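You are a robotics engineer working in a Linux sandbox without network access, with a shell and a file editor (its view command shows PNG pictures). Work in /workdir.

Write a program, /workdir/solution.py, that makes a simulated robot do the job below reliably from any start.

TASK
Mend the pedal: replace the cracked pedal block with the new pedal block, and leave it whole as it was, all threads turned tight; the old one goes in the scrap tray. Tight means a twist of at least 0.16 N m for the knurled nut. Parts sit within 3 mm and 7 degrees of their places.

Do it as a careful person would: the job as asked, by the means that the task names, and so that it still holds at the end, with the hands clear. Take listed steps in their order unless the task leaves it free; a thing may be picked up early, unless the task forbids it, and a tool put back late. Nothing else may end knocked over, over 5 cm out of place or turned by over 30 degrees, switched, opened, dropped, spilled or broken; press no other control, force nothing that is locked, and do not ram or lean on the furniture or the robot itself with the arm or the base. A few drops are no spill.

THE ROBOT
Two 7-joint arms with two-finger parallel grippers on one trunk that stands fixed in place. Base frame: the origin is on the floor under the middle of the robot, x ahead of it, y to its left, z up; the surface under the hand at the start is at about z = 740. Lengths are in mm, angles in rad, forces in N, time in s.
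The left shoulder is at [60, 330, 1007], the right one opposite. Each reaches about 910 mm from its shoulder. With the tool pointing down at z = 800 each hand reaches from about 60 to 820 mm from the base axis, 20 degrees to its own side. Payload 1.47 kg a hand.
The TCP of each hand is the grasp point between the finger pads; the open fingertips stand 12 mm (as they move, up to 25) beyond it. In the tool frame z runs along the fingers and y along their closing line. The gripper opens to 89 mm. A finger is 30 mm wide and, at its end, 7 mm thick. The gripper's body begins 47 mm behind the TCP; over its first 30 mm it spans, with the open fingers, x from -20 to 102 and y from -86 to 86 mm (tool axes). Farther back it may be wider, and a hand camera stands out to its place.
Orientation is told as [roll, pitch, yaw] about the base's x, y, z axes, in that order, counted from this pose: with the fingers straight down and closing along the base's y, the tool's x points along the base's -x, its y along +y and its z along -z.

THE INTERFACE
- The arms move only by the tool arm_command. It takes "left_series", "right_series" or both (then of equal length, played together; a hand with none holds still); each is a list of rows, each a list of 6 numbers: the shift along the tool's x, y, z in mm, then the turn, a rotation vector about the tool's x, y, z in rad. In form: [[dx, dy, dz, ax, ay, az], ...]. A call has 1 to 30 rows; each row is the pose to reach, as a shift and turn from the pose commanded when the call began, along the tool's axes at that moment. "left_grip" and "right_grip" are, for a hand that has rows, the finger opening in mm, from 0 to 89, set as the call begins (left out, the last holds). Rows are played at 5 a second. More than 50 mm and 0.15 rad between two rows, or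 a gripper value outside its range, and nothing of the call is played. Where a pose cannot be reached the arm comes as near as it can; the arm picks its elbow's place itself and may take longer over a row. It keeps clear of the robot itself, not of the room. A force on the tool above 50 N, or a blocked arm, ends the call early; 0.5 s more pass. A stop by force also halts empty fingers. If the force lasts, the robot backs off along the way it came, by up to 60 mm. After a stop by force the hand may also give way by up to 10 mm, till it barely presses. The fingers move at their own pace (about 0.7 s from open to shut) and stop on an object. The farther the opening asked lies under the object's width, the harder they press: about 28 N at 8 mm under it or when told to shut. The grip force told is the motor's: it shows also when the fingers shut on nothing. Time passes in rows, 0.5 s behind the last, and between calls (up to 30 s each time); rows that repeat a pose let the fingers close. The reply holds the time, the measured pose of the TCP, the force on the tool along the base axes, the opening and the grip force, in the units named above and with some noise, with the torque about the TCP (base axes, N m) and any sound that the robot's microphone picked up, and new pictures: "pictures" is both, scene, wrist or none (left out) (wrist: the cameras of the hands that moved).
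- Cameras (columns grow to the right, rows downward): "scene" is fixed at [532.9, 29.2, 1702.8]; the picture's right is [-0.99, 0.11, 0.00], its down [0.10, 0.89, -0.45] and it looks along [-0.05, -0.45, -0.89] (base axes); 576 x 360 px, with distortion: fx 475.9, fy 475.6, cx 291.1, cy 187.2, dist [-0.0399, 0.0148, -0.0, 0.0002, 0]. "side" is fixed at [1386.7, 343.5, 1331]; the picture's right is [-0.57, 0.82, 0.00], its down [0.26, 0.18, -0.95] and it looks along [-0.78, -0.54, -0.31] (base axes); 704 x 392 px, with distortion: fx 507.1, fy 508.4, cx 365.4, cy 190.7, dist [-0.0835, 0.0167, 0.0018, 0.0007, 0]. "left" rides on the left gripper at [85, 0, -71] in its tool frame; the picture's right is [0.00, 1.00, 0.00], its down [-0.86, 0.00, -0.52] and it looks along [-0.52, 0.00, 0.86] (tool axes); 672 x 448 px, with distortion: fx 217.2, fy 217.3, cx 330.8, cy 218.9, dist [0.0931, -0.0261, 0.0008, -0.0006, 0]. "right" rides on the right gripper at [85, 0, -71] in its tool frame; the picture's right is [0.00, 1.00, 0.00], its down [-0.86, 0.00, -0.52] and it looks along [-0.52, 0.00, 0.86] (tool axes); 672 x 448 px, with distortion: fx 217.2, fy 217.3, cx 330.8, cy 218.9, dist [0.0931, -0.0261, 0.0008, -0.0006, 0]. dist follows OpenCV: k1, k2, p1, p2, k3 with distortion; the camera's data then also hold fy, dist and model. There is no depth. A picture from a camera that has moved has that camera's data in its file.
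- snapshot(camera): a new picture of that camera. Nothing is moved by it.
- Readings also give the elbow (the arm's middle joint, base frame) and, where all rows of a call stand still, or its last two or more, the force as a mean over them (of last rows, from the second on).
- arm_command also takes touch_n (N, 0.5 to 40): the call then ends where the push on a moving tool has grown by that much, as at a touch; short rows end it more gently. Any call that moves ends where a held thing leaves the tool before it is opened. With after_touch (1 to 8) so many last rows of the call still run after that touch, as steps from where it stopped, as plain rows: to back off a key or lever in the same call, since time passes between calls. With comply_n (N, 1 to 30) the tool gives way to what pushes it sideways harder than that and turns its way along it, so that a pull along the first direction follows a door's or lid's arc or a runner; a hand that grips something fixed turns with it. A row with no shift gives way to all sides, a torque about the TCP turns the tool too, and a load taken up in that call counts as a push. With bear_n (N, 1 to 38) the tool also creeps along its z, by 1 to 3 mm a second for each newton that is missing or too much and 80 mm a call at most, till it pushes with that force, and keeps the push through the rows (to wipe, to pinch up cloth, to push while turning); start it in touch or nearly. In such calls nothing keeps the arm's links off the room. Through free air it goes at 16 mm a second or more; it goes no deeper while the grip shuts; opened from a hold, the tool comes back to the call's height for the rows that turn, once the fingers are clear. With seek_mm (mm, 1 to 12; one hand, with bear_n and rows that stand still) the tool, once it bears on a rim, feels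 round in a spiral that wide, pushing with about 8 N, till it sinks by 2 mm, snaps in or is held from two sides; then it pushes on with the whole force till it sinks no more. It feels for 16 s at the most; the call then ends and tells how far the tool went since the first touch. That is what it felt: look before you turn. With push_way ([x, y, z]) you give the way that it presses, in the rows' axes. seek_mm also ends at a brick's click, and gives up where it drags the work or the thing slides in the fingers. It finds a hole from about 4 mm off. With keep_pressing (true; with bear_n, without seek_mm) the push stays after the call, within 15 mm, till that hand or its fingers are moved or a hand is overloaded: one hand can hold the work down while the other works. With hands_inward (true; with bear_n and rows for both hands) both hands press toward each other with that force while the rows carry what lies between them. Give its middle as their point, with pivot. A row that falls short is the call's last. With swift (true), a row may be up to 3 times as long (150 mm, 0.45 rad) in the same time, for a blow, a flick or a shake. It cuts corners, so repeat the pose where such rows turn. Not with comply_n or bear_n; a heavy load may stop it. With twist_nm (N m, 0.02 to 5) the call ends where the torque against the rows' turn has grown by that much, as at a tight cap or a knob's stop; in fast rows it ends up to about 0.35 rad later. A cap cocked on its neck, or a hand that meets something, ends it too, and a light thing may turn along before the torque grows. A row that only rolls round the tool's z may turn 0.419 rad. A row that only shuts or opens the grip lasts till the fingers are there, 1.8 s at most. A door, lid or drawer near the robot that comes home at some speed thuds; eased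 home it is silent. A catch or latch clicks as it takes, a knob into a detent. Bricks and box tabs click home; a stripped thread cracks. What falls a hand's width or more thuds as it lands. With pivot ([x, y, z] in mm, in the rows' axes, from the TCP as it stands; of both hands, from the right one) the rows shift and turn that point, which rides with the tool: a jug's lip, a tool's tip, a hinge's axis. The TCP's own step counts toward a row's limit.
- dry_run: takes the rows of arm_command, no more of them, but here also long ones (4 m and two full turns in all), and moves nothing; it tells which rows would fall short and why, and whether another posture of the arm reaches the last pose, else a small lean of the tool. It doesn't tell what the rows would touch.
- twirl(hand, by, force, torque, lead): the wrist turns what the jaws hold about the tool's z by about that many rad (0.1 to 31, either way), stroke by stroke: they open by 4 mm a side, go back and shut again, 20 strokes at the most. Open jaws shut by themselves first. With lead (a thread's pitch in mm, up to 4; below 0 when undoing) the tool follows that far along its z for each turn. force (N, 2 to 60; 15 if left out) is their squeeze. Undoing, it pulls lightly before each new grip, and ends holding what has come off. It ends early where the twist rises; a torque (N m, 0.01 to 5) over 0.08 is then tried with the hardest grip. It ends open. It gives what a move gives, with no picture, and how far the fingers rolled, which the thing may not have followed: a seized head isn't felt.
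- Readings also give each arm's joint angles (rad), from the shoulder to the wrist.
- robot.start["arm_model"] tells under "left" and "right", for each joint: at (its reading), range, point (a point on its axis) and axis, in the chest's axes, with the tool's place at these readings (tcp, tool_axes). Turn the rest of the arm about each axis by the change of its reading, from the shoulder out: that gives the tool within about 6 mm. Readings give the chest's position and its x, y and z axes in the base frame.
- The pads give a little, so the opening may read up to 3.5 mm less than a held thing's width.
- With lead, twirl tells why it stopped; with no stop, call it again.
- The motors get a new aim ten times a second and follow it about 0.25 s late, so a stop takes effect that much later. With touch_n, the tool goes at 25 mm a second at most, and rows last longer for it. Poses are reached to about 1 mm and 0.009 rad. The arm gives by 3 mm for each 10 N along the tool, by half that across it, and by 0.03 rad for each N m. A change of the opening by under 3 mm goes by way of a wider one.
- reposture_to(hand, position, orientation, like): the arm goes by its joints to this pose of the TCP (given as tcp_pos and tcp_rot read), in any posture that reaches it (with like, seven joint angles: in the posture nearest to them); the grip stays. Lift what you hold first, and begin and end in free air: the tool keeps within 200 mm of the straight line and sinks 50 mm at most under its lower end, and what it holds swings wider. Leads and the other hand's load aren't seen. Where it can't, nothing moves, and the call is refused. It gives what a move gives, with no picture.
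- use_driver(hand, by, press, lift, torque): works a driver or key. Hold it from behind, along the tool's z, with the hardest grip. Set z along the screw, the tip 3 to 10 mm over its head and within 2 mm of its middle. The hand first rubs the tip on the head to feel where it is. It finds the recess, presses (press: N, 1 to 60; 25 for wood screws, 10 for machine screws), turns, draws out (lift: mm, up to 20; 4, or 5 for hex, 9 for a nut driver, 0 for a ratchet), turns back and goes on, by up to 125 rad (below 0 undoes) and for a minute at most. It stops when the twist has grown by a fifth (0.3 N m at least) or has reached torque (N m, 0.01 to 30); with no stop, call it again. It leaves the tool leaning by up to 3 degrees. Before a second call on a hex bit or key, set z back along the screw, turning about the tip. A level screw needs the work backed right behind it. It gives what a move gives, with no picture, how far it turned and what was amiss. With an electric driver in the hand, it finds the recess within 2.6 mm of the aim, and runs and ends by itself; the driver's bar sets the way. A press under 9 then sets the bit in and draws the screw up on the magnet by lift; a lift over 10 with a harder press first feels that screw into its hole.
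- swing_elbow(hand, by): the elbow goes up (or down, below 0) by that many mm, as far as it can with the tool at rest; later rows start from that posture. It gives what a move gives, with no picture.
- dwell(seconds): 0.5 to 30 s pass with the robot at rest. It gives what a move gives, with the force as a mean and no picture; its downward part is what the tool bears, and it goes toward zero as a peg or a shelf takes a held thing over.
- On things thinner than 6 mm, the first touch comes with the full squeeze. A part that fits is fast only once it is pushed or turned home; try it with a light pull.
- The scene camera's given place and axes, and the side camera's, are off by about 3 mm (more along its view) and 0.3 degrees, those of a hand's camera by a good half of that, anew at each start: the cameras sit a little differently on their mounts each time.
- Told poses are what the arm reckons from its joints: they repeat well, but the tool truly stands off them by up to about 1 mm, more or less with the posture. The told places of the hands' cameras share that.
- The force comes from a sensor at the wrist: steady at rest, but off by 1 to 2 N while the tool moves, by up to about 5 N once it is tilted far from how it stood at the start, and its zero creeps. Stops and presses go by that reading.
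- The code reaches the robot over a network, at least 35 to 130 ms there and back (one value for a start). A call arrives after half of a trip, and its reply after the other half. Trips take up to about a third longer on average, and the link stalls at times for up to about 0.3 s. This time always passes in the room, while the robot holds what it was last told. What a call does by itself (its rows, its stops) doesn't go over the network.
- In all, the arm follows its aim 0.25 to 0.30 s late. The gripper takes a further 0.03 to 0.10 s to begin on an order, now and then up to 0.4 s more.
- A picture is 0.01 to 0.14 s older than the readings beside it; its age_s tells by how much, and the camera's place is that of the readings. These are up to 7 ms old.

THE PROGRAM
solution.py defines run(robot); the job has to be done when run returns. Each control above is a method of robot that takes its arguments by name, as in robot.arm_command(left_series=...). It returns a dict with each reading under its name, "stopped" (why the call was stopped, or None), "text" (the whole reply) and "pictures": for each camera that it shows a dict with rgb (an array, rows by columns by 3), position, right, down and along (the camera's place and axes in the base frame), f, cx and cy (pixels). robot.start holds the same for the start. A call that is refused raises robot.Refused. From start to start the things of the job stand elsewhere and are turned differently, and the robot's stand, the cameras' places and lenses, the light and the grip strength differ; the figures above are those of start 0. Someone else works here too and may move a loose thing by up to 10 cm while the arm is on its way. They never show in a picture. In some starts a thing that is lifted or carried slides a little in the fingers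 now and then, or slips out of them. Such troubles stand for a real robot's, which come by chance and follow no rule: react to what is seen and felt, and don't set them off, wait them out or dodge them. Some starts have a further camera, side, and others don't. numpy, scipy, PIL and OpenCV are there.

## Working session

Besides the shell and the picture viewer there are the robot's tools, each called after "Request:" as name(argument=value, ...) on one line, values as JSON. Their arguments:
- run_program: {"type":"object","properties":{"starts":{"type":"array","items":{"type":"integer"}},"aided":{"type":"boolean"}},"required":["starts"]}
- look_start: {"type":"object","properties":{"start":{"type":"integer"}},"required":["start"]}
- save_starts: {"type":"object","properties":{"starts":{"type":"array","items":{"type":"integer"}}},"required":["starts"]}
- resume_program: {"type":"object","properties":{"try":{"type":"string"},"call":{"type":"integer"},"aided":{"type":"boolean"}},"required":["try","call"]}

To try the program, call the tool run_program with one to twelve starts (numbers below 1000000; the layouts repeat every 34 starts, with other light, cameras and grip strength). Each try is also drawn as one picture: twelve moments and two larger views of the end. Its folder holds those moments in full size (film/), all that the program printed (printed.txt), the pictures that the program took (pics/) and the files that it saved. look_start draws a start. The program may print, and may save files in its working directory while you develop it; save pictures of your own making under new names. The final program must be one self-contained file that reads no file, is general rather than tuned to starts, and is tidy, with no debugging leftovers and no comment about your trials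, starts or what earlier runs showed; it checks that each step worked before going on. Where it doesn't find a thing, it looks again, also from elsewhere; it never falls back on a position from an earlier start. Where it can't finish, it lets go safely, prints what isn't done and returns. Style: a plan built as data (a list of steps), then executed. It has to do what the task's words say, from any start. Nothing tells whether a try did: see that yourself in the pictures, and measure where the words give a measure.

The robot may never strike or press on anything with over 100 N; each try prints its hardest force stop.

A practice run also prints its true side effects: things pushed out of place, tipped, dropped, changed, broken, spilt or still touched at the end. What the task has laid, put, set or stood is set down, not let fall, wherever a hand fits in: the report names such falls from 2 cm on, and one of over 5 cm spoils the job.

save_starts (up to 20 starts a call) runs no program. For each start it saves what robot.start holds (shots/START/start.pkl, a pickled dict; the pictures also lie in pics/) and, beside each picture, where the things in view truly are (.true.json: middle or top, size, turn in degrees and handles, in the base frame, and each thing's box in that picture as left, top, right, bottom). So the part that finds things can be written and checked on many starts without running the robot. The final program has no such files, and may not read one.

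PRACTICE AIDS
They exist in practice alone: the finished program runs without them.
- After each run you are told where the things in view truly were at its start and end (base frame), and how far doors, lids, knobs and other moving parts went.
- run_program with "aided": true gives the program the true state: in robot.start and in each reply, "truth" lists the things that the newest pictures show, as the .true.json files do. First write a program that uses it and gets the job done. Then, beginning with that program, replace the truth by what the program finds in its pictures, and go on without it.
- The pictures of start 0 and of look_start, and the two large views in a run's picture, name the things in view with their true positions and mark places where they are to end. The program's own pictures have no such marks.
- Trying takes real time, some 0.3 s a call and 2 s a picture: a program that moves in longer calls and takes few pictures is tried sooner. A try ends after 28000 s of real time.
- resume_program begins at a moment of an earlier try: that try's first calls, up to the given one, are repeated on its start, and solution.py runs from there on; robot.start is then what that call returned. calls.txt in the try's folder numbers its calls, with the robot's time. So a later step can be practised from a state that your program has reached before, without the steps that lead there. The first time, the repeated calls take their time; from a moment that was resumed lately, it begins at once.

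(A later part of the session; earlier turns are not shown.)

```bash
cd /workdir && cat src/p3_parts.py
```

```text
# ---------------------------------------------------------------- the parts

@dataclass(frozen=True)
class Kind:
    """The shape of a part, whose own axes have their origin in the middle of its underside."""
    pieces: tuple       # the corners of its convex pieces
    half: tuple         # half its length and width
    height: float
    width: float        # where the fingers take it when it stands
    depth: float        # how far the fingertips then reach under its top
    turns: int          # how many turns about its axis are alike
    holes: tuple
    hole_radius: float
    see: object         # finds standing ones in a view
    sure: float         # the score from which such a find counts
    lies: tuple         # its axes in each way that it can come to rest
    rests: tuple        # tilts to set it down at, best first, each with how far off it still settles there
    holds: tuple        # ways to take it once fallen: point, closing line and width


def cylinder(radius, bottom, top):
    return np.vstack([circle(height * UP, radius, 12) for height in (bottom, top)])


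def cuboid(half_length, half_width, top):
    return np.array(list(product((-half_length, half_length), (-half_width, half_width), (0.0, top))))


STANDING = np.eye(3)
LEANING = turned([0, 1, 0], 1.1)
ON_ITS_SIDE = turned([0, 1, 0], np.pi / 2)
ON_ITS_EDGE = turned([1, 0, 0], 2.11)
UPSIDE_DOWN = turned([0, 1, 0], np.pi)

NUT = Kind(
    pieces=(cylinder(7.5, 0, 6), cylinder(11.2, 6, 18)), half=(11, 11), height=18, width=22.0, depth=10, turns=12,
    holes=((0, 0, 18),), hole_radius=3.0, see=see_nuts, sure=0.4,
    lies=(STANDING, ON_ITS_SIDE, UPSIDE_DOWN), rests=((0, 0.35), (np.pi / 2, 0.4), (np.pi, 0.01)),
    holds=((9 * UP, UP, 18.0), *((z * UP, heading(k * np.pi / 6), 22.0) for z in (9, 12, 17.5) for k in range(6))))
PLATE = Kind(
    pieces=(cuboid(49, 14, 3), cylinder(8.6, 3, 15)), half=(49, 14), height=15, width=17.2, depth=10, turns=2,
    holes=((-ROD_OFFSET, 0, 3), (ROD_OFFSET, 0, 3)), hole_radius=3.8, see=see_plates, sure=0.52,
    lies=(STANDING, ON_ITS_EDGE, UPSIDE_DOWN), rests=((0, 1.2), (np.pi, 0.01)),
    holds=((14 * UP, (0, 1, 0), 17.2), *(((x, 0, 1.5), (0, 1, 0), 28.0) for x in (-35, 0, 35)),
           *(((x, y, 1.5), UP, 3.0) for x in (-28, 28) for y in (-7, 7))))
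BLOCK = Kind(
    pieces=(cuboid(12, 12, 72),), half=(12, 12), height=72, width=24.0, depth=30, turns=4,
    holes=((0, 0, 72),), hole_radius=3.4, see=see_blocks, sure=0.7,
    lies=(STANDING, LEANING, ON_ITS_SIDE), rests=((0, 0.01), (np.pi / 2, 0.01)),
    holds=((36 * UP, UP, 72.0), *((z * UP, line, 24.0) for z in (15, 36, 57) for line in ((1, 0, 0), (0, 1, 0)))))


@dataclass(eq=False)
class Part:
    """A part, its place and its pose; in the hand, the pose is in the tool's axes.

    The places are pedal, hand, tray, table (standing there), unseen (standing, but not where it was),
    fallen (in a known pose from which it can't be taken as usual) and lost.
    """
    name: str
    kind: Kind
    tint: object        # tells the pixels that may show it
    sure: float         # the match from which its outline counts as found
    place: str = "unseen"
    foot: np.ndarray = None
    axes: np.ndarray = None
    width: float = 0.0
    release: np.ndarray = None
    turned_in: float = 0.0

    def put(self, place, foot, axes):
        self.place, self.foot, self.axes = place, np.array(foot, float), axes

    def hold(self, foot, axes, width, release=None):
        """Notes a hold; release is the tool's axes for setting down a part that was taken as it had fallen."""
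        self.put("hand", foot, axes)
        self.width, self.release = width, release

    @property
    def setting_axes(self):
        return self.axes.T if self.release is None else self.release

    def alike_poses(self):
        """The part as it is and, for a block, which is the same at both ends, turned over."""
        return [self] + [replace(self, foot=self.top, axes=self.axes @ UPSIDE_DOWN)] * (self.kind is BLOCK)

    @property
    def top(self):
        return self.foot + self.kind.height * self.axes[:, 2]

    @property
    def middle(self):
        return (self.foot + self.top) / 2

    @property
    def points(self):
        return self.foot + np.vstack(self.kind.pieces) @ self.axes.T

    @property
    def turn(self):
        return np.arctan2(self.axes[1, 0], self.axes[0, 0])


def prism_gap(points, centre, turn, half, top):
    """How far points lie outside a box that stands on the table."""
    local = np.abs((points - centre) @ turned(UP, turn))
    outside = np.column_stack([local[:, :2] - half, points[:, 2] - top])
    return np.linalg.norm(np.maximum(outside, 0), axis=1) + np.minimum(outside.max(1), 0)


def release_for(part, rotation, rests):
    """How to set down a part taken with these tool axes at the best of these tilts that the table lets the hand reach.

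    Gives a cost and the tool's axes, which are None if there is no way.
    """
    direction = rotation @ part.axes[:, 2]
    tilt = np.arccos(np.clip(direction[2], -1, 1))
    axis = np.cross(direction, UP)
    axes = [axis / np.linalg.norm(axis)] if np.linalg.norm(axis) > 0.2 else [rotation[:, 1], -rotation[:, 1]]
    hand = hand_points(part.width + 14)
    fingers = hand[:, 2] > 0
    for rank, (rest, leeway) in enumerate(rests):
        for short, axis in product(np.arange(0, leeway, 0.04), axes):
            release = turned(axis, tilt - rest - short) @ rotation
            heights = hand @ release[2] - (part.points @ release[2]).min()
            drop, margin = -heights[fingers].min(), heights[~fingers].min()
            if drop < 4 and margin > 8 and release[2, 2] < -0.05 and abs(release[2, 1]) < 0.55:
                return 600 * rank + 100 * short + 100 * (1 + release[2, 2]) ** 2 + 300 / min(margin, 30), release
    return np.inf, None


# ---------------------------------------------------------------- finding a part that has fallen

def ramp(value, zero, span):
    return np.clip((value - zero) / span, -1, 1)


def brassy(light, red, yellow):
    glare = (light > 0.3) & (red < -0.15)
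    return ramp(yellow - 1.5 * red, 0.17, 0.1) * np.clip(light + 2.2, 0, 1) * ~glare


def steely(light, red, yellow):
    return np.minimum.reduce([ramp(-red - yellow, 0.27, 0.12), ramp(red, -0.38, 0.08), ramp(light, -1.3, 0.3)])


def creamy(light, red, yellow):
    return np.minimum.reduce([ramp(-red - 0.5 * yellow, 0.15, 0.08), ramp(red, -0.36, 0.08), ramp(light, -1.0, 0.3),
                              ramp(-yellow, 0.06, 0.06)])


def tray_region(red, yellow):
    """The pixels within the outline of the largest blue patch."""
    blue = cv2.morphologyEx(np.uint8(red + yellow < -0.8), cv2.MORPH_OPEN, np.ones((3, 3)))
    patches, _ = cv2.findContours(blue, cv2.RETR_EXTERNAL, cv2.CHAIN_APPROX_SIMPLE)
    region = np.zeros_like(blue)
    if patches:
        cv2.fillConvexPoly(region, cv2.convexHull(max(patches, key=cv2.contourArea)), 1)
    return region > 0


def dingy(light, red, yellow):
    """The cracked block is as brown as wood, but greyer than the wood round it, and lined both ways."""
    brown = np.minimum(ramp(red, -0.14, 0.05), ramp(0.28 - np.abs(yellow + 0.05), 0, 0.1))
    red_around = (cv2.medianBlur(np.uint8(np.clip(300 * red * (brown > 0) + 150, 0, 255)), 81) - 150.0) / 300
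    greyer = np.clip(red_around - cv2.GaussianBlur(red, (0, 0), 1.5), -0.05, 0.1)
    crossed = np.log(np.sqrt(np.abs(cv2.cornerMinEigenVal(light, 5))) + 0.002)
    grooved = cv2.GaussianBlur(np.minimum(cv2.morphologyEx(light, cv2.MORPH_BLACKHAT, np.ones((5, 5))), 0.3), (0, 0), 2)
    on_wood = ramp(42 * greyer + 2 * np.clip(crossed - np.median(crossed), 0, 1.5) + 13 * grooved, 1.4, 1.5)
    return np.minimum(np.where(tray_region(red, yellow), 1, on_wood), brown)


class Silhouettes:
    """Views reduced to how much each pixel has a part's tint, from -1 to 1, with the known things blanked out."""

    def __init__(self, views, part, known):
        self.kind, self.masks = part.kind, []
        for view in views:
            mask = np.float32(part.tint(*np.moveaxis(view.layers, -1, 0)))
            for corners in map(view.project, known):
                if corners.min() > -100:
                    cv2.fillConvexPoly(mask, cv2.convexHull(np.int32(corners)), 0)
            self.masks.append((view, mask))

    def spots(self, centre, possible):
        """Where the tint stands out from its surroundings, best first."""
        step, score = 3.0, 0.0
        points = grid(centre, 300, step)
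        for view, mask in self.masks:
            plan = cv2.remap(mask, np.float32(view.project(points)), None, cv2.INTER_LINEAR)
            score += (ring_mean(plan, 0, 9, step) - 0.7 * ring_mean(plan, 15, 29, step)) / len(self.masks)
        score *= possible(points.reshape(-1, 3)).reshape(score.shape)
        return [points[cell] for cell in peaks(score, 9, 8, 0.1)]

    def match(self, foot, axes):
        """How much more of the tint lies inside the part's outline than round it; a nut's bore counts too."""
        total = 0.0
        for view, mask in self.masks:
            outlines = [view.project(foot + piece @ axes.T) for piece in self.kind.pieces]
            corner = np.floor(np.vstack(outlines).min(0)) - 5
            size = np.int32(np.vstack(outlines).max(0) - corner) + 6
            if corner.min() < -90 or size.max() > 300:
                continue
            inside = np.zeros(size[::-1], np.uint8)
            for outline in outlines:
                cv2.fillConvexPoly(inside, cv2.convexHull(np.int32((outline - corner) * 16)), 255, cv2.LINE_AA, 4)
            rim = cv2.dilate(inside, np.ones((7, 7))) - inside
            seen = cv2.warpAffine(mask, np.column_stack([np.eye(2), -corner]), tuple(size))
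            total += np.average(seen, weights=inside) - np.average(seen, weights=rim)
            if self.kind is NUT:
                total += 0.4 * self.bore_contrast(view, foot, axes)
        return total / len(self.masks)

    @staticmethod
    def bore_contrast(view, foot, axes):
        sight = (view.origin - foot) @ axes[:, 2] / np.linalg.norm(view.origin - foot)
        if abs(sight) < 0.3:
            return 0.0
        face, ring = foot + NUT.height * (sight > 0) * axes[:, 2], circle(np.zeros(3), 1, 8) @ axes.T
        core, rim = view.sample(face + np.array([1.5 * ring, 5.5 * ring]))[..., LIGHT]
        return np.clip(np.median(rim) - core.mean(), 0, 0.8)

    def fit(self, spot, floor_under):
        """The resting pose near a spot that matches best: (score, foot, axes). Poses off the floor must earn it."""
        corners = np.vstack(self.kind.pieces) - self.kind.height / 2 * UP
        size = np.linalg.norm(corners, axis=1).max()

        def judge(x, lie):
            axes = turned(UP, x[3] / size) @ turned([x[4], x[5], 0], 1 / size) @ lie
            middle = at_height(x, floor_under(x) + abs(x[2]) - (corners @ axes[2]).min())
            rise = abs(x[2]) - (corners @ axes[2]).min() + (corners @ lie[2]).min()
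            foot = middle - self.kind.height / 2 * axes[:, 2]
            return self.match(foot, axes) - 0.04 * np.sqrt(abs(rise)), foot, axes

        def climb(x, lie):
            best = judge(x, lie)
            for step in (6, 3, 1.5, 0.7):
                for _ in range(8):
                    before = best
                    for move in step * np.vstack([np.eye(6), -np.eye(6)]):
                        trial = judge(x + move, lie)
                        if trial[0] > best[0]:
                            best, x = trial, x + move
                    if best is before:
                        break
            return best

        starts = [np.array([*(spot + along * size * heading(turn))[:2], 0, size * turn, 0, 0])
                  for turn in np.arange(12) * np.pi / 6 for along in (-0.55, 0, 0.55)]
        fits = [climb(x, lie) for lie in self.kind.lies for x in sorted(starts, key=lambda x: -judge(x, lie)[0])[:3]]
        return max(fits, key=lambda found: found[0])
```

```bash
cd /workdir && sed -n 1,430p src/p4_job.py
```

```text
# ---------------------------------------------------------------- the job

class Job:
    """What is known of the bench, and the skills that the plan's steps are made of."""

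    def __init__(self, robot):
        self.robot = robot
        self.arms = [Arm(robot, side) for side in ("left", "right")]
        self.centre = self.angle = self.table = self.tray = None
        self.views = []
        self.parts = {part.name: part for part in (
            Part("first nut", NUT, brassy, 0.85), Part("second nut", NUT, brassy, 0.85),
            Part("end plate", PLATE, steely, 0.95), Part("cracked block", BLOCK, dingy, 0.55),
            Part("new block", BLOCK, creamy, 0.85))}

    # ---- what stands where

    @property
    def load(self):
        return next((part for part in self.parts.values() if part.place == "hand"), None)

    def level(self, point, height):
        """The point at a height over the table."""
        return at_height(point, self.centre[2] + height)

    def seat(self, name):
        """Where a part's underside belongs on the pedal."""
        side, height = {"first nut": (1, NUT_SEAT), "second nut": (-1, NUT_SEAT), "end plate": (0, PLATE_SEAT),
                        "cracked block": (-1, BLOCK_SEAT), "new block": (-1, BLOCK_SEAT)}[name]
        return self.level(self.centre + side * ROD_OFFSET * heading(self.angle), height)

    def floors(self):
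        """The pedal's base and the tray's bottom as boxes: middle, turn, half sizes and the height of the top."""
        base = [(self.centre, self.angle, (66, 46), self.centre[2] + 12)]
        return base + ([(*self.tray, TRAY_HALF, self.centre[2] + TRAY_FLOOR)] if self.tray else [])

    def things(self, but=None):
        """Boxes round the pedal, its clamp and the parts that stand about."""
        tall = NUT_TOP if self.parts["end plate"].place == "pedal" else STUD_TOP
        pedal = [(self.centre, self.angle, half, self.centre[2] + top) for half, top in (((30, 34), 52), ((50, 15), tall))]
        return pedal + [(part.foot, part.turn, part.kind.half, part.top[2]) for part in self.parts.values()
                        if part.place in ("table", "tray") and part is not but]

    def obstacles(self, but=None):
        boxes = self.floors() + self.things(but)
        if self.tray:
            middle, turn = self.tray
            for across, (reach, run) in enumerate((TRAY_HALF, TRAY_HALF[::-1])):
                normal = turn + across * np.pi / 2
                boxes += [(middle + side * reach * heading(normal), normal, (7, run + 7), self.centre[2] + TRAY_RIM)
                          for side in (-1, 1)]
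        return boxes

    def floor_under(self, point):
        tops = [box[3] for box in self.floors() if prism_gap(at_height(point, 0)[None], *box)[0] < 0]
        return max(tops, default=self.centre[2])

    def room(self, points):
        """The radius of free table round the places under these points."""
        gaps = [prism_gap(points, centre, turn, half, np.inf) for centre, turn, half, _ in self.obstacles()]
        return np.minimum.reduce([self.table.bare(points), *gaps])

    def clearance(self, points, but=None, floor=0.0):
        """How far points that lie over the table, or over a higher floor, keep from all that rises above it."""
        if points[:, 2].min() < max(self.centre[2], floor) + 1:
            return 0.0
        gaps = [prism_gap(points, *box).min() for box in self.obstacles(but) if box[3] > floor]
        return min(*gaps, self.table.leaflet_gap(points).min())

    def look(self):
        """Takes a picture and notes the places of the loose things that it shows; returns those parts."""
        view = self.arm.look()
        self.note_tray(view)
        return view, self.note_parts(view)

    def note_tray(self, view):
        middle, turn, share = see_tray(view, self.centre, 330)
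        moved = self.tray is None or apart(middle, self.tray[0]) > 25
        if share > 0.8 or (moved and share > 0.4):
            self.tray = middle, turn

    def note_parts(self, view):
        seen = []
        for kind in (NUT, PLATE, BLOCK):
            parts = [part for part in self.parts.values() if part.kind is kind and part.place in ("table", "unseen")
                     and part.name != "cracked block"]
            if not parts:
                continue
            height = kind.holes[0][2]
            found = kind.see(view, self.level(view.origin, height), 300)
            pairs = sorted((apart(point, part.foot), k, n) for k, (point, _, _) in enumerate(found)
                           for n, part in enumerate(parts))
            taken = set()
            for distance, k, n in pairs:
                part, (point, turn, score) = parts[n], found[k]
                expected = part.place == "table" and distance < 5
                if k in taken or part in seen or score < kind.sure * (0.55 if expected else 1):
                    continue
                if part.place == "unseen" or distance < 130:
                    turn = part.turn + wrap(turn - part.turn, 2 * np.pi / kind.turns) * (kind is not NUT)
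                    part.put("table", self.level(point, 0), turned(UP, turn))
                    taken.add(k)
                    seen.append(part)
        return seen

    # ---- moving about

    def go(self, position, rotation, **options):
        if not self.arm.move(position, rotation, **options):
            self.check_load()
            raise Setback(f"the arm was stopped: {self.arm.stopped}")

    def travel_height(self):
        load, hang = self.load, FINGER_TIP
        if load:
            hang = max(hang, *(-(load.points @ axes[2]).min() for axes in (self.arm.rotation, load.setting_axes)))
        return self.centre[2] + NUT_TOP + 18 + hang

    def rise(self):
        arm, height = self.arm, self.travel_height()
        if arm.position[2] < height - 8:
            self.go(at_height(arm.aim, height), arm.aim_rotation, step=20)
        if leans_far(arm.rotation):
            self.go(arm.aim, pointing_down(yaw_of(arm.rotation)))

    def travel(self, point, rotation, grip=None, height=0.0):
        """Rises, and goes to hover over a point."""
        arm = self.arm
        self.rise()
        goal = at_height(point, max(self.travel_height(), self.centre[2] + height))
        swept = hand_points(arm.width)
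        while goal[2] < self.centre[2] + 260 and min(
                self.table.leaflet_gap(at_height(place, goal[2]) + swept @ pointing_down(yaw).T).min()
                for place in (goal, arm.position) for yaw in np.arange(8) * np.pi / 4) < 10:
            goal[2] += 20
        if goal[2] > arm.position[2] + 15 and apart(goal, arm.position) > 5:
            self.go(at_height(arm.aim, goal[2]), arm.aim_rotation)
        if not arm.sweep(goal, pointing_down(yaw_of(rotation)) if leans_far(rotation) else rotation, grip):
            self.check_load()
            raise Setback(f"the arm was stopped: {arm.stopped}")
        if leans_far(rotation):
            self.go(goal, rotation)
            if not arm.is_at(goal, rotation):
                self.table.rule_out(point)
                raise Setback("the hand can't lean that far there")
        self.check_load()

    def lower(self, position, rotation, guarded=25.0):
        """Goes down to a pose, the last stretch feeling its way."""
        self.go(at_height(position, min(self.arm.aim[2], position[2] + guarded)), rotation, step=11)
        if guarded:
            self.go(position, rotation, step=5, touch_n=6)

    def feel_down(self, position, rotation, step=1.5, force=3.0):
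        """Goes on down toward a pose; tells whether something was met."""
        met = not self.arm.move(position, rotation, step=step, touch_n=force)
        self.check_load()
        return met

    def handiest(self, point, yaw, turns, toward=0.0):
        """Of the yaws that are alike to a part, the one that brings the wrist nearest to an angle."""
        return min(yaw + np.arange(turns) * 2 * np.pi / turns,
                   key=lambda choice: abs(wrap(choice - self.arm.easy_yaw(point)) - toward))

    def lookouts(self, middle, spread):
        """A place and three more round it to look from, all in reach and before the leaflet."""
        shoulder, places = self.arm.shoulder, []
        for point in (middle, *(middle + spread * heading(self.arm.bearing(middle) + turn) for turn in (1.7, -1.7, np.pi))):
            point = self.level(shoulder + np.clip(apart(point, shoulder), 280, 660) * heading(self.arm.bearing(point)), 0)
            places.append(point - max(30 - self.table.leaflet_gap(point[None])[0], 0) * self.table.to_leaflet)
        return places

    def hover_to_see(self, point, height=220.0):
        yaw = self.arm.easy_yaw(point)
        self.travel(point + 40 * heading(yaw), pointing_down(yaw), height=height)
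        return self.look()

    # ---- holding things

    def has_hold(self, width):
        return -3.0 < self.arm.width - width < 2.0

    def check_load(self):
        part, arm = self.load, self.arm
        if part and not self.has_hold(part.width):
            seat = self.seat(part.name)
            if apart(arm.position, seat) < 6 and part.release is None:
                part.put("pedal", seat, turned(UP, self.angle))
            else:
                part.put("lost", self.level(arm.position, 0), STANDING)
            raise Setback(f"the {part.name} has left the fingers")

    def shut_on(self, part, width):
        self.arm.grip(0)
        if not self.has_hold(width):
            self.arm.grip(min(max(width, self.arm.width) + 14, 89))
            part.put("lost", self.level(part.middle, 0), STANDING)
            raise Setback(f"the fingers missed the {part.name}")

    def take_hold(self, part):
        """Grips a standing part and notes how it sits between the fingers, which have centred it."""
        arm = self.arm
        self.shut_on(part, part.kind.width)
        if part.place == "table":
            view = arm.look()
            found = [find_bore(view, part.foot + part.axes @ hole, part.kind.hole_radius, 5) for hole in part.kind.holes]
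            if min(contrast for _, contrast in found) > 0.25:
                holes_seen = np.array([point for point, _ in found])
                part.foot = at_height(holes_seen.mean(0), part.foot[2])
                if len(found) == 2:
                    part.axes = turned(UP, np.arctan2(*(holes_seen[1] - holes_seen[0])[1::-1]))
        if part.kind is BLOCK:
            yaw = yaw_of(arm.rotation)
            part.axes = turned(UP, yaw + np.round((part.turn - yaw) / (np.pi / 2)) * np.pi / 2)
        part.hold((part.foot - arm.position) @ arm.rotation * [1, 0, 1], arm.rotation.T @ part.axes, part.kind.width)

    def pose_for(self, part, place, yaw):
        """The tool's pose, at a yaw, that has the held part resting on a place."""
        rotation = turned(UP, yaw - yaw_of(part.setting_axes)) @ part.setting_axes
        lowest = min((part.points @ rotation[2]).min(), (hand_points(part.width + 14) @ rotation[2]).min() - 2)
        return place - at_height(rotation @ part.middle, lowest), rotation

    def yaw_to_fit(self, part):
        """The tool's yaw that has the held part in line with the pedal."""
        return self.handiest(self.seat(part.name), self.angle + yaw_of(part.axes.T) * (part.kind is PLATE), 2)

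    def let_go(self, part, place, spare=13):
        arm = self.arm
        part.put(place, arm.position + arm.rotation @ part.foot, arm.rotation @ part.axes)
        if place == "table":
            part.put("table" if part.release is None else "lost", self.level(part.foot, 0), turned(UP, part.turn))
        arm.grip(part.width + spare)
        self.go(arm.aim + (part.kind.depth + 8) * UP, arm.aim_rotation, step=10)

    def grip_pose(self, part, yaw, lean=0.0, depth=None):
        rotation = pointing_down(yaw, lean)
        depth = (depth or part.kind.depth) - 10 * abs(np.sin(lean))
        return part.top - depth * UP - FINGER_TIP * rotation[:, 2], rotation

    def best_grip(self, part):
        """The grip in reach that best keeps clear of the other things; leaned or shallow only where needed."""
        kind, choices = part.kind, []
        hand = hand_points(kind.width + 14)
        depths = (kind.depth, 20, 12) if kind is BLOCK else (kind.depth,)
        for yaw in part.turn + np.pi / 2 * (kind is PLATE) + np.arange(kind.turns) * 2 * np.pi / kind.turns:
            twist = wrap(yaw - self.arm.easy_yaw(part.foot))
            for lean, depth in product((0, -0.15, 0.15, -0.3, 0.3, -0.45, 0.45), depths):
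                position, rotation = self.grip_pose(part, yaw, lean, depth)
                if abs(twist) < 2.5 and self.arm.slack(position, rotation) > 6:
                    gap = self.clearance(position + hand @ rotation.T, part)
                    awkward = 45 + 60 * abs(lean) + kind.depth - depth if lean or depth < kind.depth else 0
                    if gap > 3:
                        choices.append((400 / min(gap, 40) + 5 * twist ** 2 + awkward, yaw, lean, depth))
        if not choices:
            part.place = "fallen"
            raise Setback(f"the {part.name} stands where the hand can't take it as usual")
        return min(choices)[1:]

    def search(self, part):
        """Looks for a standing part where it was last, then from places all round."""
        for point in self.lookouts(part.foot, 110):
            if part in self.hover_to_see(point)[1]:
                return
            part.place = "unseen"
        part.place = "lost"
        raise Setback(f"the {part.name} isn't seen standing anywhere")

    def pick_up(self, part):
        """Takes a part from the table; tells whether it is held straight and deep."""
        opening = part.kind.width + 14
        for _ in range(4):
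            yaw, lean, depth = self.best_grip(part)
            planned = part.foot.copy()
            position, rotation = self.grip_pose(part, yaw, lean, depth)
            self.travel(position, rotation, opening)
            for hover in (None, depth + 25):
                if hover:
                    self.lower(position + hover * UP, rotation, 0)
                turn = part.turn
                if part not in self.look()[1]:
                    self.search(part)
                    break
                if apart(part.foot, planned) > 8 or abs(part.turn - turn) > 0.2:
                    break
                yaw += part.turn - turn
                position, rotation = self.grip_pose(part, yaw, lean, depth)
            else:
                self.lower(position, rotation, depth + 25)
                self.take_hold(part)
                self.go(position + 20 * UP, rotation, step=7)
                return not lean and depth == part.kind.depth
        raise Setback(f"the {part.name} doesn't keep its place")

    def free_spot(self, part):
        """A bare place near the pedal, and the tool's yaw, to put the held part down and take it again.

        A part that will still lie goes crosswise to the arm, where the hand can lean either way to stand it up.
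        """
        arm, choices = self.arm, []
        spots = grid(self.centre, 240, 12).reshape(-1, 3)
        spots = spots[np.linalg.norm(spots - self.centre, axis=1) < 240 - part.kind.half[0]]
        room = self.room(spots)
        reach = np.array([arm.slack(at_height(spot, self.travel_height()), pointing_down(0)) for spot in spots])
        costs = (0.15 * np.linalg.norm(spots - self.centre, axis=1) + 2 * np.maximum(part.kind.half[0] + 40 - room, 0)
                 + np.maximum(20 - reach, 0))
        hand = hand_points(part.width + 14)
        will_stand = (part.setting_axes @ part.axes)[2, 2] > 0.3
        for k in sorted(np.flatnonzero(room > part.kind.half[1] + 14), key=costs.take):
            for twist in np.arange(-1.5, 1.6, 0.5) if will_stand else (-1.5, 1.5):
                yaw = arm.easy_yaw(spots[k]) + twist
                position, rotation = self.pose_for(part, spots[k], yaw)
                margin = self.room(position + part.points @ rotation.T).min()
                if margin > 10 and arm.slack(position, rotation) > 6:
                    setting = position + hand @ rotation.T
                    taking = spots[k] + (part.kind.height - part.kind.depth + FINGER_TIP) * UP + hand @ pointing_down(yaw).T
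                    gap = min(self.clearance(setting), self.clearance(taking))
                    over_unknown = np.mean(self.table.bare(setting[setting[:, 2] < spots[k][2] + 50]) == 0)
                    if gap > 8:
                        choices.append((costs[k] + 600 / min(gap, 40) + 300 / min(margin, 30) + 3 * twist ** 2
                                        + 150 * over_unknown, k, yaw))
            if len(choices) > 120:
                break
        if not choices:
            raise Setback(f"there is no room for the {part.name}")
        _, k, yaw = min(choices)
        return spots[k], yaw

    def set_down(self, part, spot, yaw, place):
        position, rotation = self.pose_for(part, spot, yaw)
        self.lower(position + (part.kind.depth + 6) * UP, rotation, 0)
        if not self.feel_down(position - 8 * UP, rotation, 2.5):
            self.table.rule_out(spot)
            raise Setback(f"nothing is felt under the {part.name}")
        self.let_go(part, place)

    def set_aside(self, part):
        spot, yaw = self.free_spot(part)
        self.travel(*self.pose_for(part, spot, yaw))
        self.look()
        if self.room(spot[None])[0] < part.kind.half[1] + 8:
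            raise Setback(f"the place for the {part.name} is no longer free")
        self.set_down(part, spot, yaw, "table")

    def put_by(self, part):
        """Ends with the part standing on the table, wherever and however it is now."""
        for _ in range(5):
            if part.place == "hand":
                self.set_aside(part)
            if part.place == "unseen":
                self.search(part)
            if part.place == "lost":
                self.find_fallen(part)
            if part.place == "table":
                return
            self.take_fallen(part, part.kind.rests)
        raise Setback(f"the {part.name} doesn't stay standing")

    def fetch(self, part):
        """Ends with the part straight in the hand, after taking a new grip at a free place if need be."""
        for _ in range(3):
            self.put_by(part)
            if self.pick_up(part):
                return
        raise Setback(f"the {part.name} can't be gripped straight")

    # ---- parts that have fallen

    def look_round(self, point, lowest):
        """Views of a point from three sides, from as little above a height as the things round it allow."""
        views, hand = [], hand_points(60)
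        for twist in (-1.9, 0.0, 1.9):
            rotation = pointing_down(self.arm.easy_yaw(point) + twist)
            self.travel(point, rotation, 60, lowest)
            for height in np.arange(lowest, self.arm.position[2] - self.centre[2] - 15, 15):
                if self.clearance(self.level(point, height) + hand @ rotation.T) > 15:
                    self.lower(self.level(point, height), rotation)
                    break
            views.append(self.arm.look())
        return views

    def silhouettes(self, views, part):
        known = [self.level(middle, 0) + cuboid(*half, top - self.centre[2]) @ turned(UP, turn).T
                 for middle, turn, half, top in self.things(part)]
        return Silhouettes(views, part, known)

    def could_hold(self, points, last):
        """Whether a fallen part could lie there, in reach: where the table was bare, at the pedal or in the tray."""
        near = [prism_gap(points, *box) < 45 for box in self.floors() + [(last, 0.0, (20, 20), last[2])]]
        reach = np.linalg.norm((points - self.arm.shoulder)[:, :2], axis=1)
        open_to_hand = (reach > 180) & (reach < 780) & (self.table.leaflet_gap(points) > 22)
        return np.any([self.table.bare(points) > 0, *near], axis=0) & open_to_hand

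    def find_fallen(self, part):
        """Looks for a part that may lie in any way: first from high up, then closely at the likeliest places."""
        last, tried = self.level(part.foot, 0), []
        for lookout in self.lookouts(last, 180):
            far = self.silhouettes(self.look_round(lookout, 220), part)
            spots = far.spots(self.level(lookout, 14), lambda points: self.could_hold(points, last))
            for score, foot, axes in sorted((far.fit(spot, self.floor_under) for spot in spots), key=lambda fit: -fit[0]):
                guess = replace(part, foot=foot, axes=axes)
                if score < 0.75 * part.sure or any(apart(guess.middle, place) < 25 for place in tried):
                    continue
                tried.append(guess.middle)
                near = self.silhouettes(self.look_round(guess.middle, guess.points[:, 2].max() - last[2] + 48), part)
                score, foot, axes = near.fit(guess.middle, self.floor_under)
                if score > part.sure:
                    part.put("fallen", foot, axes)
                    if axes[2, 2] > 0.99 and foot[2] < last[2] + 3:
                        part.put("table", self.level(foot, 0), turned(UP, part.turn))
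                    return
        raise Setback(f"the {part.name} is nowhere to be seen")

    def grips_on(self, part):
        """The grips on a fallen part that keep clear of other things: cost, pose, opening, and the part as held."""
        floor = self.floor_under(part.middle)
        flattest = min(abs(part.axes[2] @ line) for _, line, _ in part.kind.holds)
        openings = ((16, 0.0), (9, 0.0), (16, -0.22), (16, 0.22))
        for pose, (own_point, own_line, width), side, (spare, skew) in product(
                part.alike_poses(), part.kind.holds, (-1, 1), openings):
            point, line = pose.foot + pose.axes @ own_point, pose.axes @ own_line
            yaw = np.arctan2(line[1], line[0]) + side * np.pi / 2 + skew
            twist = wrap(yaw - self.arm.easy_yaw(point))
            if abs(line[2]) > flattest + 0.1 or abs(twist) > 2.85:
                continue
            squared = turned(heading(yaw), side * np.arcsin(line[2])) @ turned(UP, skew) @ pose.axes
            for lean, shift in product(np.arange(-6, 7) * 0.09, (0, -9, 9)):
                rotation = pointing_down(yaw, lean)
```

```bash
cd /workdir && sed -n 431,850p src/p4_job.py
```

```text
                tips = point + shift * rotation[:, 0]
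                depth = min(8.0, (tips[2] - floor - 2 - 15 * abs(np.sin(lean))) / np.cos(lean))
                depth = min(depth, 4.0) if own_point[2] > 0.95 * part.kind.height else depth
                position = tips + (depth - FINGER_TIP) * rotation[:, 2]
                if depth < 4 or self.arm.slack(position, rotation) < 6:
                    continue
                gap = self.clearance(position + hand_points(width + spare) @ rotation.T, part, floor)
                if gap > 1.2:
                    held = replace(part)
                    held.hold((point - squared @ own_point - position) @ rotation, rotation.T @ squared, width)
                    awkward = 3 * twist ** 2 + 20 * abs(lean) + 5 * abs(shift) + 150 * abs(skew) + 500 / spare
                    insecure = 100 / depth + width + 0.3 * np.linalg.norm(point - part.middle)
                    yield 400 / min(gap, 30) + awkward + insecure, (position, rotation), width + spare, held

    def best_way_to_take(self, part, rests):
        """The grip on a fallen part that lets it be set down at the best of these tilts."""
        best = np.inf, None
        for cost, pose, opening, held in sorted(self.grips_on(part), key=lambda grip: grip[0]):
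            if cost < best[0]:
                more, held.release = release_for(held, pose[1], rests)
                if cost + more < best[0]:
                    best = cost + more, (pose, opening, held)
        return best

    def take_fallen(self, part, rests):
        _, way = self.best_way_to_take(part, rests)
        over = part.points[:, 2].max() - self.floor_under(part.middle) + 8
        part.place = "lost"
        if way is None:
            raise Setback(f"the hand has no way to the {part.name}")
        (position, rotation), opening, held = way
        self.travel(position, rotation, opening)
        self.lower(position + over * UP, rotation, 0)
        if self.feel_down(position, rotation, 2.5, 5.0) and self.arm.position[2] > position[2] + 3:
            raise Setback(f"the fingers don't get down round the {part.name}")
        self.shut_on(part, held.width)
        part.hold(held.foot, held.axes, held.width, held.release)
        self.go(position + 20 * UP, rotation, step=7)

    # ---- at the pedal

    def bring_over_seat(self, part, yaw):
        """Holds the part so high over the rods that it clears them even if it has slid in the fingers."""
        pose = self.pose_for(part, self.level(self.seat(part.name), STUD_TOP + part.kind.depth), yaw)
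        self.travel(*pose)
        self.lower(*pose, 0)

    def touch_cap(self):
        """The height of the end plate's cap, as the fingertips feel it."""
        rotation = pointing_down(self.handiest(self.centre, self.angle, 2))
        cap = self.level(self.centre, CAP_TOP + FINGER_TIP)
        self.travel(cap, rotation, 10)
        self.lower(cap + 14 * UP, rotation, 0)
        self.feel_down(cap + 5 * UP, rotation, 4.0) or self.feel_down(cap - 8 * UP, rotation, 1.0)
        felt = self.arm.position[2] - FINGER_TIP if self.arm.stopped else -np.inf
        self.rise()
        return felt

    # ---- steps: finding things

    def use(self, arm):
        """Works with this arm from here on, with the other one out of its way."""
        for other in self.arms:
            if other is not arm:
                other.move(at_height(other.shoulder + [220, 0, 0], TABLE + 420), other.rotation)
                arm.reading = other.reading
        self.arm = arm

    def find_pedal(self):
        views = [View(picture, name in ("left", "right")) for name, picture in self.robot.start["pictures"].items()]
        for lookout in ((450, 400), (450, -400), (550, 50), None):
            for centre, _, _ in pedal_candidates(views, np.array([450, 0, 0]), 750, 2.5):
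                arm = min(self.arms, key=lambda choice: apart(choice.shoulder, centre))
                if 250 < apart(arm.shoulder, centre) < 760:
                    view = self.look_from_above(arm, centre)
                    bores = see_pedal(view, at_height(centre, TABLE + NUT_TOP), 110)
                    if bores is not None:
                        self.centre = at_height(bores.mean(0), TABLE)
                        self.angle = np.arctan2(*(bores[1] - bores[0])[1::-1])
                        self.views = [view]
                        self.table = TableMap(self.views, self.centre)
                        return
            if lookout:
                arm = min(self.arms, key=lambda choice: apart(choice.shoulder, lookout))
                views = [self.look_from_above(arm, lookout, 380),
                         View(self.robot.snapshot(camera="scene")["pictures"]["scene"])]
        raise Setback("the pedal is nowhere to be seen")

    def look_from_above(self, arm, point, height=300):
        self.use(arm)
        if not arm.sweep(at_height(point, TABLE + height), pointing_down(arm.easy_yaw(point))):
            raise Setback(f"the arm was stopped: {arm.stopped}")
        return arm.look()

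    def measure_pedal(self):
        """Sees the pedal from several sides, which also shows how the camera sits, and feels its height."""
        arm, sightings, shades = self.arm, [], []
        yaws = sorted((wrap(self.angle + k * np.pi / 2 - arm.easy_yaw(self.centre)) for k in range(4)), key=abs)[:3]
        for twist in sorted(yaws):
            self.travel(self.centre, pointing_down(arm.easy_yaw(self.centre) + twist), 60, NUT_TOP + 52)
            view = arm.look()
            self.views.append(view)
            bores = see_pedal(view, self.level(self.centre, NUT_TOP), 60)
            if bores is not None:
                sightings.append((view, bores[np.argsort(bores @ heading(self.angle))]))
        if len(sightings) < 2:
            raise Setback("the nuts don't show from two sides")
        floor = self.touch_cap() - CAP_TOP
        if abs(floor - self.centre[2]) > 6:
            raise Setback("the pedal's cap isn't felt where it should be")
        middle, self.angle, arm.mount_error, misfit = fit_pedal(sightings, self.centre, self.angle, floor + NUT_TOP)
        self.centre = at_height(middle, floor)
        if misfit > 2.5:
            raise Setback("the views of the pedal disagree")
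        for view in self.views:
            view.correct(arm.mount_error)

    def find_cracked_block(self):
        """Turns the pedal's direction so that it points away from the darker block."""
        along = heading(self.angle)
        across = np.cross(UP, along)
        view = max(self.views[1:], key=lambda choice: abs((choice.origin - self.centre) @ across))
        face = self.level(self.centre + 12 * np.sign((view.origin - self.centre) @ across) * across, 85)
        patch = grid(face, 7, 1, np.column_stack([along, 3 * UP]))
        ahead, behind = (np.median(view.sample(patch + side * ROD_OFFSET * along)[..., LIGHT]) for side in (1, -1))
        if abs(ahead - behind) < 0.15:
            raise Setback("neither block looks cracked")
        self.angle += np.pi * (ahead < behind)
        for name in ("first nut", "second nut", "end plate", "cracked block"):
            self.parts[name].put("pedal", self.seat(name), turned(UP, self.angle))
            self.parts[name].turned_in = THREAD

    def survey_table(self):
        """Maps the bare table, and finds the new block and the tray."""
        self.table = TableMap(self.views, self.centre)
        block = self.parts["new block"]
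        block.put("unseen", self.centre, STANDING)
        for view in self.views[::-1]:
            self.note_tray(view)
            self.note_parts(view)
        if block.place == "unseen":
            self.search(block)
        for lookout in self.lookouts(self.centre, 140)[1:]:
            if not self.tray:
                self.hover_to_see(lookout, 280)
        if not self.tray:
            raise Setback("the scrap tray is nowhere to be seen")

    # ---- steps: the nuts

    def over_nut(self, nut, tips):
        """The tool's position over a nut's stud with the fingertips at a height."""
        return self.level(self.seat(nut.name), tips + FINGER_TIP)

    def reach_round_nut(self, nut, offset):
        """Brings the open fingers down round a seated nut, across the pedal but for offset, clear of the cap."""
        rotation = pointing_down(self.handiest(self.seat(nut.name), self.angle, 2) + offset)
        position = self.over_nut(nut, NUT_TOP - 11.5)
        self.travel(position, rotation, 31)
        self.lower(position, rotation, 20)

    def stroke(self, nut, sense, grip, rewind=True, **options):
        """Rolls the open fingers back, just above the cap, then turns the nut through the wrist's range."""
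        arm = self.arm
        if rewind:
            position, _ = arm.within_reach(self.over_nut(nut, CAP_TOP + 2 - 0.4 * sense), pointing_down(0))
            centred = arm.row_to(position, arm.aim_rotation)
            if not arm.roll(-sense * WRIST_RANGE - arm.twist, before=[STILL, centred], grip=30):
                raise Setback(f"the fingers caught: {arm.stopped}")
        twist = arm.twist
        arm.roll(sense * WRIST_RANGE - twist, 0.41 if rewind else 0.3, 1.0, [STILL], grip=grip, **options)
        if arm.width < NUT.width - 3:
            nut.put("lost", self.level(arm.position, 0), STANDING)
            raise Setback(f"the {nut.name} isn't between the fingers")
        nut.turned_in -= arm.twist - twist
        return abs(arm.twist - twist)

    def comes_away(self, lift):
        """Pulls lightly at the held nut; tells whether it follows."""
        arm = self.arm
        return arm.move(arm.aim + lift * UP, arm.aim_rotation, step=1.5, touch_n=3.5) and self.has_hold(NUT.width)

    def unscrew(self, nut):
        """Ends with the nut in the hand, above its stud."""
        arm = self.arm
        self.reach_round_nut(nut, -0.6)
        arm.grip(0)
        arm.roll(1.2, step=0.2)
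        while nut.turned_in > -THREAD:
            self.stroke(nut, 1, 12)
            hold = arm.position
            if nut.turned_in < 8 and self.comes_away(9):
                nut.turned_in = 0.0
                return nut.hold([0, 0, hold[2] - self.centre[2] - STUD_TOP + 1.5], FINGERS_DOWN, NUT.width)
        raise Setback(f"the {nut.name} doesn't come off")

    def take_off_nut(self, name):
        nut = self.parts[name]
        if nut.place == "pedal":
            self.unscrew(nut)
        self.put_by(nut)

    def start_thread(self, nut):
        """Sets the held nut on its stud and turns it till a light pull doesn't lift it."""
        arm, seat = self.arm, self.seat(nut.name)
        yaw = arm.easy_yaw(seat) + 2.0
        self.bring_over_seat(nut, yaw)
        if not self.feel_down(*self.pose_for(nut, self.level(seat, NUT_SEAT + 1), yaw), 1.2):
            raise Setback(f"the {nut.name} doesn't meet its stud")
        arm.move(arm.aim - UP, arm.aim_rotation, hold=1)
        self.stroke(nut, -1, None, rewind=False, twist_nm=0.12)
        if self.comes_away(5):
            nut.turned_in = 0.0
            raise Setback(f"the {nut.name}'s thread hasn't caught")
        self.check_load()
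        nut.put("pedal", seat, STANDING)

    def put_on_nut(self, name):
        nut, arm = self.parts[name], self.arm
        if nut.place == "pedal" and nut.turned_in < 3:
            self.unscrew(nut)
        if nut.place == "pedal":
            self.reach_round_nut(nut, 0.0)
        else:
            self.fetch(nut)
            self.start_thread(nut)
        stops = 0
        for _ in range(18):
            angle = self.stroke(nut, -1, 18, twist_nm=0.07)
            stops = stops + 1 if arm.stopped else 0
            if stops > 1 and angle < 1.3:
                break
        arm.grip(31)
        if not 0.6 * THREAD < nut.turned_in < 2 * THREAD:
            nut.turned_in = 0.0
            raise Setback(f"the {name} doesn't come down on the plate")

    def tighten(self, name):
        nut = self.parts[name]
        for torque in (0.22, 0.22, 0.2, 0.19, 0.18, 0.175, 0.17, 0.17):
            self.reach_round_nut(nut, 0.65)
            self.arm.twirl(1.3, torque)
            tight = "rose to the torque" in str(self.arm.stopped)
            self.arm.grip(32)
            if tight:
                return
        raise Setback(f"the {name} doesn't get tight")

    # ---- steps: the plate and the blocks

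    def lift_off(self, part):
        """Draws a part up off the pedal's rods."""
        arm, opening = self.arm, part.kind.width + 11
        position, rotation = self.grip_pose(part, self.handiest(part.foot, self.angle + np.pi / 2 * (part.kind is PLATE), 2))
        self.travel(position, rotation, opening)
        self.lower(position, rotation, part.kind.depth + 14)
        self.take_hold(part)
        rise = self.centre[2] + STUD_TOP + 6 - (position + rotation @ part.foot)[2]
        if not arm.move(position + rise * UP, rotation, step=4, touch_n=10) or not self.has_hold(part.width):
            self.feel_down(position, rotation, 4.0, 6.0)
            part.put("pedal", self.seat(part.name), turned(UP, self.angle))
            arm.grip(opening)
            raise Setback(f"the {part.name} doesn't come off the rods")

    def take_off_plate(self, name):
        plate = self.parts[name]
        if plate.place == "pedal":
            self.lift_off(plate)
        self.put_by(plate)

    def take_off_block(self, name):
        if self.parts[name].place == "pedal":
            self.lift_off(self.parts[name])

    def scrap(self, name):
        block = self.parts[name]
        self.take_off_block(name)
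        if block.place != "hand":
            self.find_fallen(block)
            self.take_fallen(block, BLOCK.rests[:1] if block.axes[2, 2] > 0.9 else BLOCK.rests[1:])
        self.set_down(block, *self.bring_over_tray(block), "tray")
        self.rise()
        view, _ = self.look()
        if apart(self.tray[0], block.middle) > 40 or blueness(view.sample(circle(block.middle, 6))).mean() > 0.5:
            block.place = "lost"
            raise Setback(f"the {name} isn't seen in the tray")

    def bring_over_tray(self, part):
        """Follows the tray till the held part is close over its middle; gives that place and the tool's yaw."""
        arm, hand = self.arm, hand_points(38)

        def cost(twist):
            position, rotation = self.pose_for(part, middle, arm.easy_yaw(middle) + twist)
            gap = self.clearance(position + hand @ rotation.T, floor=middle[2])
            return 600 / np.clip(gap, 0.1, 40) + 3 * twist ** 2

        for _ in range(4):
            middle = self.level(self.tray[0], TRAY_FLOOR)
            yaw = arm.easy_yaw(middle) + min(np.arange(-2.0, 2.1, 0.25), key=cost)
            position, rotation = self.pose_for(part, middle, yaw)
            self.travel(position, rotation)
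            self.look()
            if apart(self.tray[0], middle) < 12:
                self.lower(position + 55 * UP, rotation, 0)
                self.look()
            if apart(self.tray[0], middle) < 12:
                return middle, yaw
        raise Setback("the scrap tray doesn't keep its place")

    def slide_on(self, part):
        """Threads the held part onto the rods and lowers it to its seat, feeling round wherever it catches.

        A part that has slid in the fingers meets its seat early: a low stop counts if feeling round leads no deeper.
        """
        arm, seat = self.arm, self.seat(part.name)
        yaw = self.yaw_to_fit(part)
        _, rotation = self.pose_for(part, seat, yaw)

        def to_go():
            return (arm.position + arm.rotation @ part.foot)[2] - seat[2]

        self.bring_over_seat(part, yaw)
        entered, caught = self.centre[2] + STUD_TOP - 7 - seat[2], np.inf
        for goal, step, force in [(entered, 1.5, 3.0), (10, 3.5, 5.0), (10, 3.5, 7.0)] + [(-7, 1.5, 5.0)] * 3:
            if to_go() > goal + 2 and self.feel_down(arm.aim + (goal - to_go()) * UP, rotation, step, force):
                if to_go() < 4 or caught - 2 < to_go() < 0.7 * part.kind.depth:
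                    self.let_go(part, "pedal", 11)
                    return part.put("pedal", seat, turned(UP, self.angle))
                caught = to_go()
                arm.command([STILL] * 2, bear_n=6, seek_mm=5)
                self.check_load()
        raise Setback(f"the {part.name} doesn't go down on the rods")

    def put_on(self, name):
        part = self.parts[name]
        if part.place == "pedal":
            self.lift_off(part)
        else:
            self.fetch(part)
        self.slide_on(part)
        if part.kind is PLATE and abs(self.touch_cap() - self.centre[2] - CAP_TOP) > 2.5:
            raise Setback("the end plate doesn't lie on the blocks")

    def check_and_withdraw(self):
        for yaw in (self.angle + np.pi / 2, self.angle):
            self.travel(self.centre, pointing_down(self.handiest(self.centre, yaw, 2)), 60, 210)
            bores = see_pedal(self.arm.look(), self.level(self.centre, NUT_TOP), 60)
            if bores is not None and apart(bores.mean(0), self.centre) < 2:
                return
        raise Setback("the nuts don't sit as they did")

    def leave_safely(self):
        """Puts down what the hand holds, and lifts the hand clear."""
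        if self.load:
            self.set_aside(self.load)
        elif self.table:
            self.arm.grip(max(self.arm.width, 31))
        if self.table:
            self.rise()


# ---------------------------------------------------------------- the plan

@dataclass(frozen=True)
class Step:
    """A step of the plan; the later ones can't be done without a vital one."""
    what: str
    skill: object
    arguments: tuple = ()
    vital: bool = True


PLAN = [
    Step("find the pedal", Job.find_pedal),
    Step("measure the pedal", Job.measure_pedal),
    Step("tell which block is cracked", Job.find_cracked_block),
    Step("find the new block, the tray and room on the table", Job.survey_table),
    Step("take off the first nut", Job.take_off_nut, ("first nut",)),
    Step("take off the second nut", Job.take_off_nut, ("second nut",)),
    Step("take off the end plate", Job.take_off_plate, ("end plate",)),
    Step("take off the cracked block", Job.take_off_block, ("cracked block",)),
    Step("put the cracked block in the scrap tray", Job.scrap, ("cracked block",), vital=False),
    Step("put on the new block", Job.put_on, ("new block",)),
    Step("put on the end plate", Job.put_on, ("end plate",)),
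    Step("screw on the second nut", Job.put_on_nut, ("second nut",)),
    Step("screw on the first nut", Job.put_on_nut, ("first nut",)),
    Step("tighten the first nut", Job.tighten, ("first nut",), vital=False),
    Step("tighten the second nut", Job.tighten, ("second nut",), vital=False),
    Step("check the pedal and lift the hand clear", Job.check_and_withdraw),
]
LET_GO = Step("let go safely", Job.leave_safely)
ATTEMPTS = 6


def attempt(job, step):
    """Runs a step until it has worked; tells whether it has."""
    for _ in range(ATTEMPTS):
        try:
            step.skill(job, *step.arguments)
            return True
        except (Setback, job.robot.Refused) as trouble:
            print(f"{step.what}: {trouble}")
    return False


def run(robot):
    job, undone = Job(robot), []
    for number, step in enumerate(PLAN):
        if not attempt(job, step):
            attempt(job, LET_GO)
            undone += PLAN[number:] if step.vital else [step]
            if step.vital:
                break
    if undone:
        print("Not done:", "; ".join(step.what for step in undone))
    else:
        print("The pedal is mended, and the cracked block is in the scrap tray.")
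```

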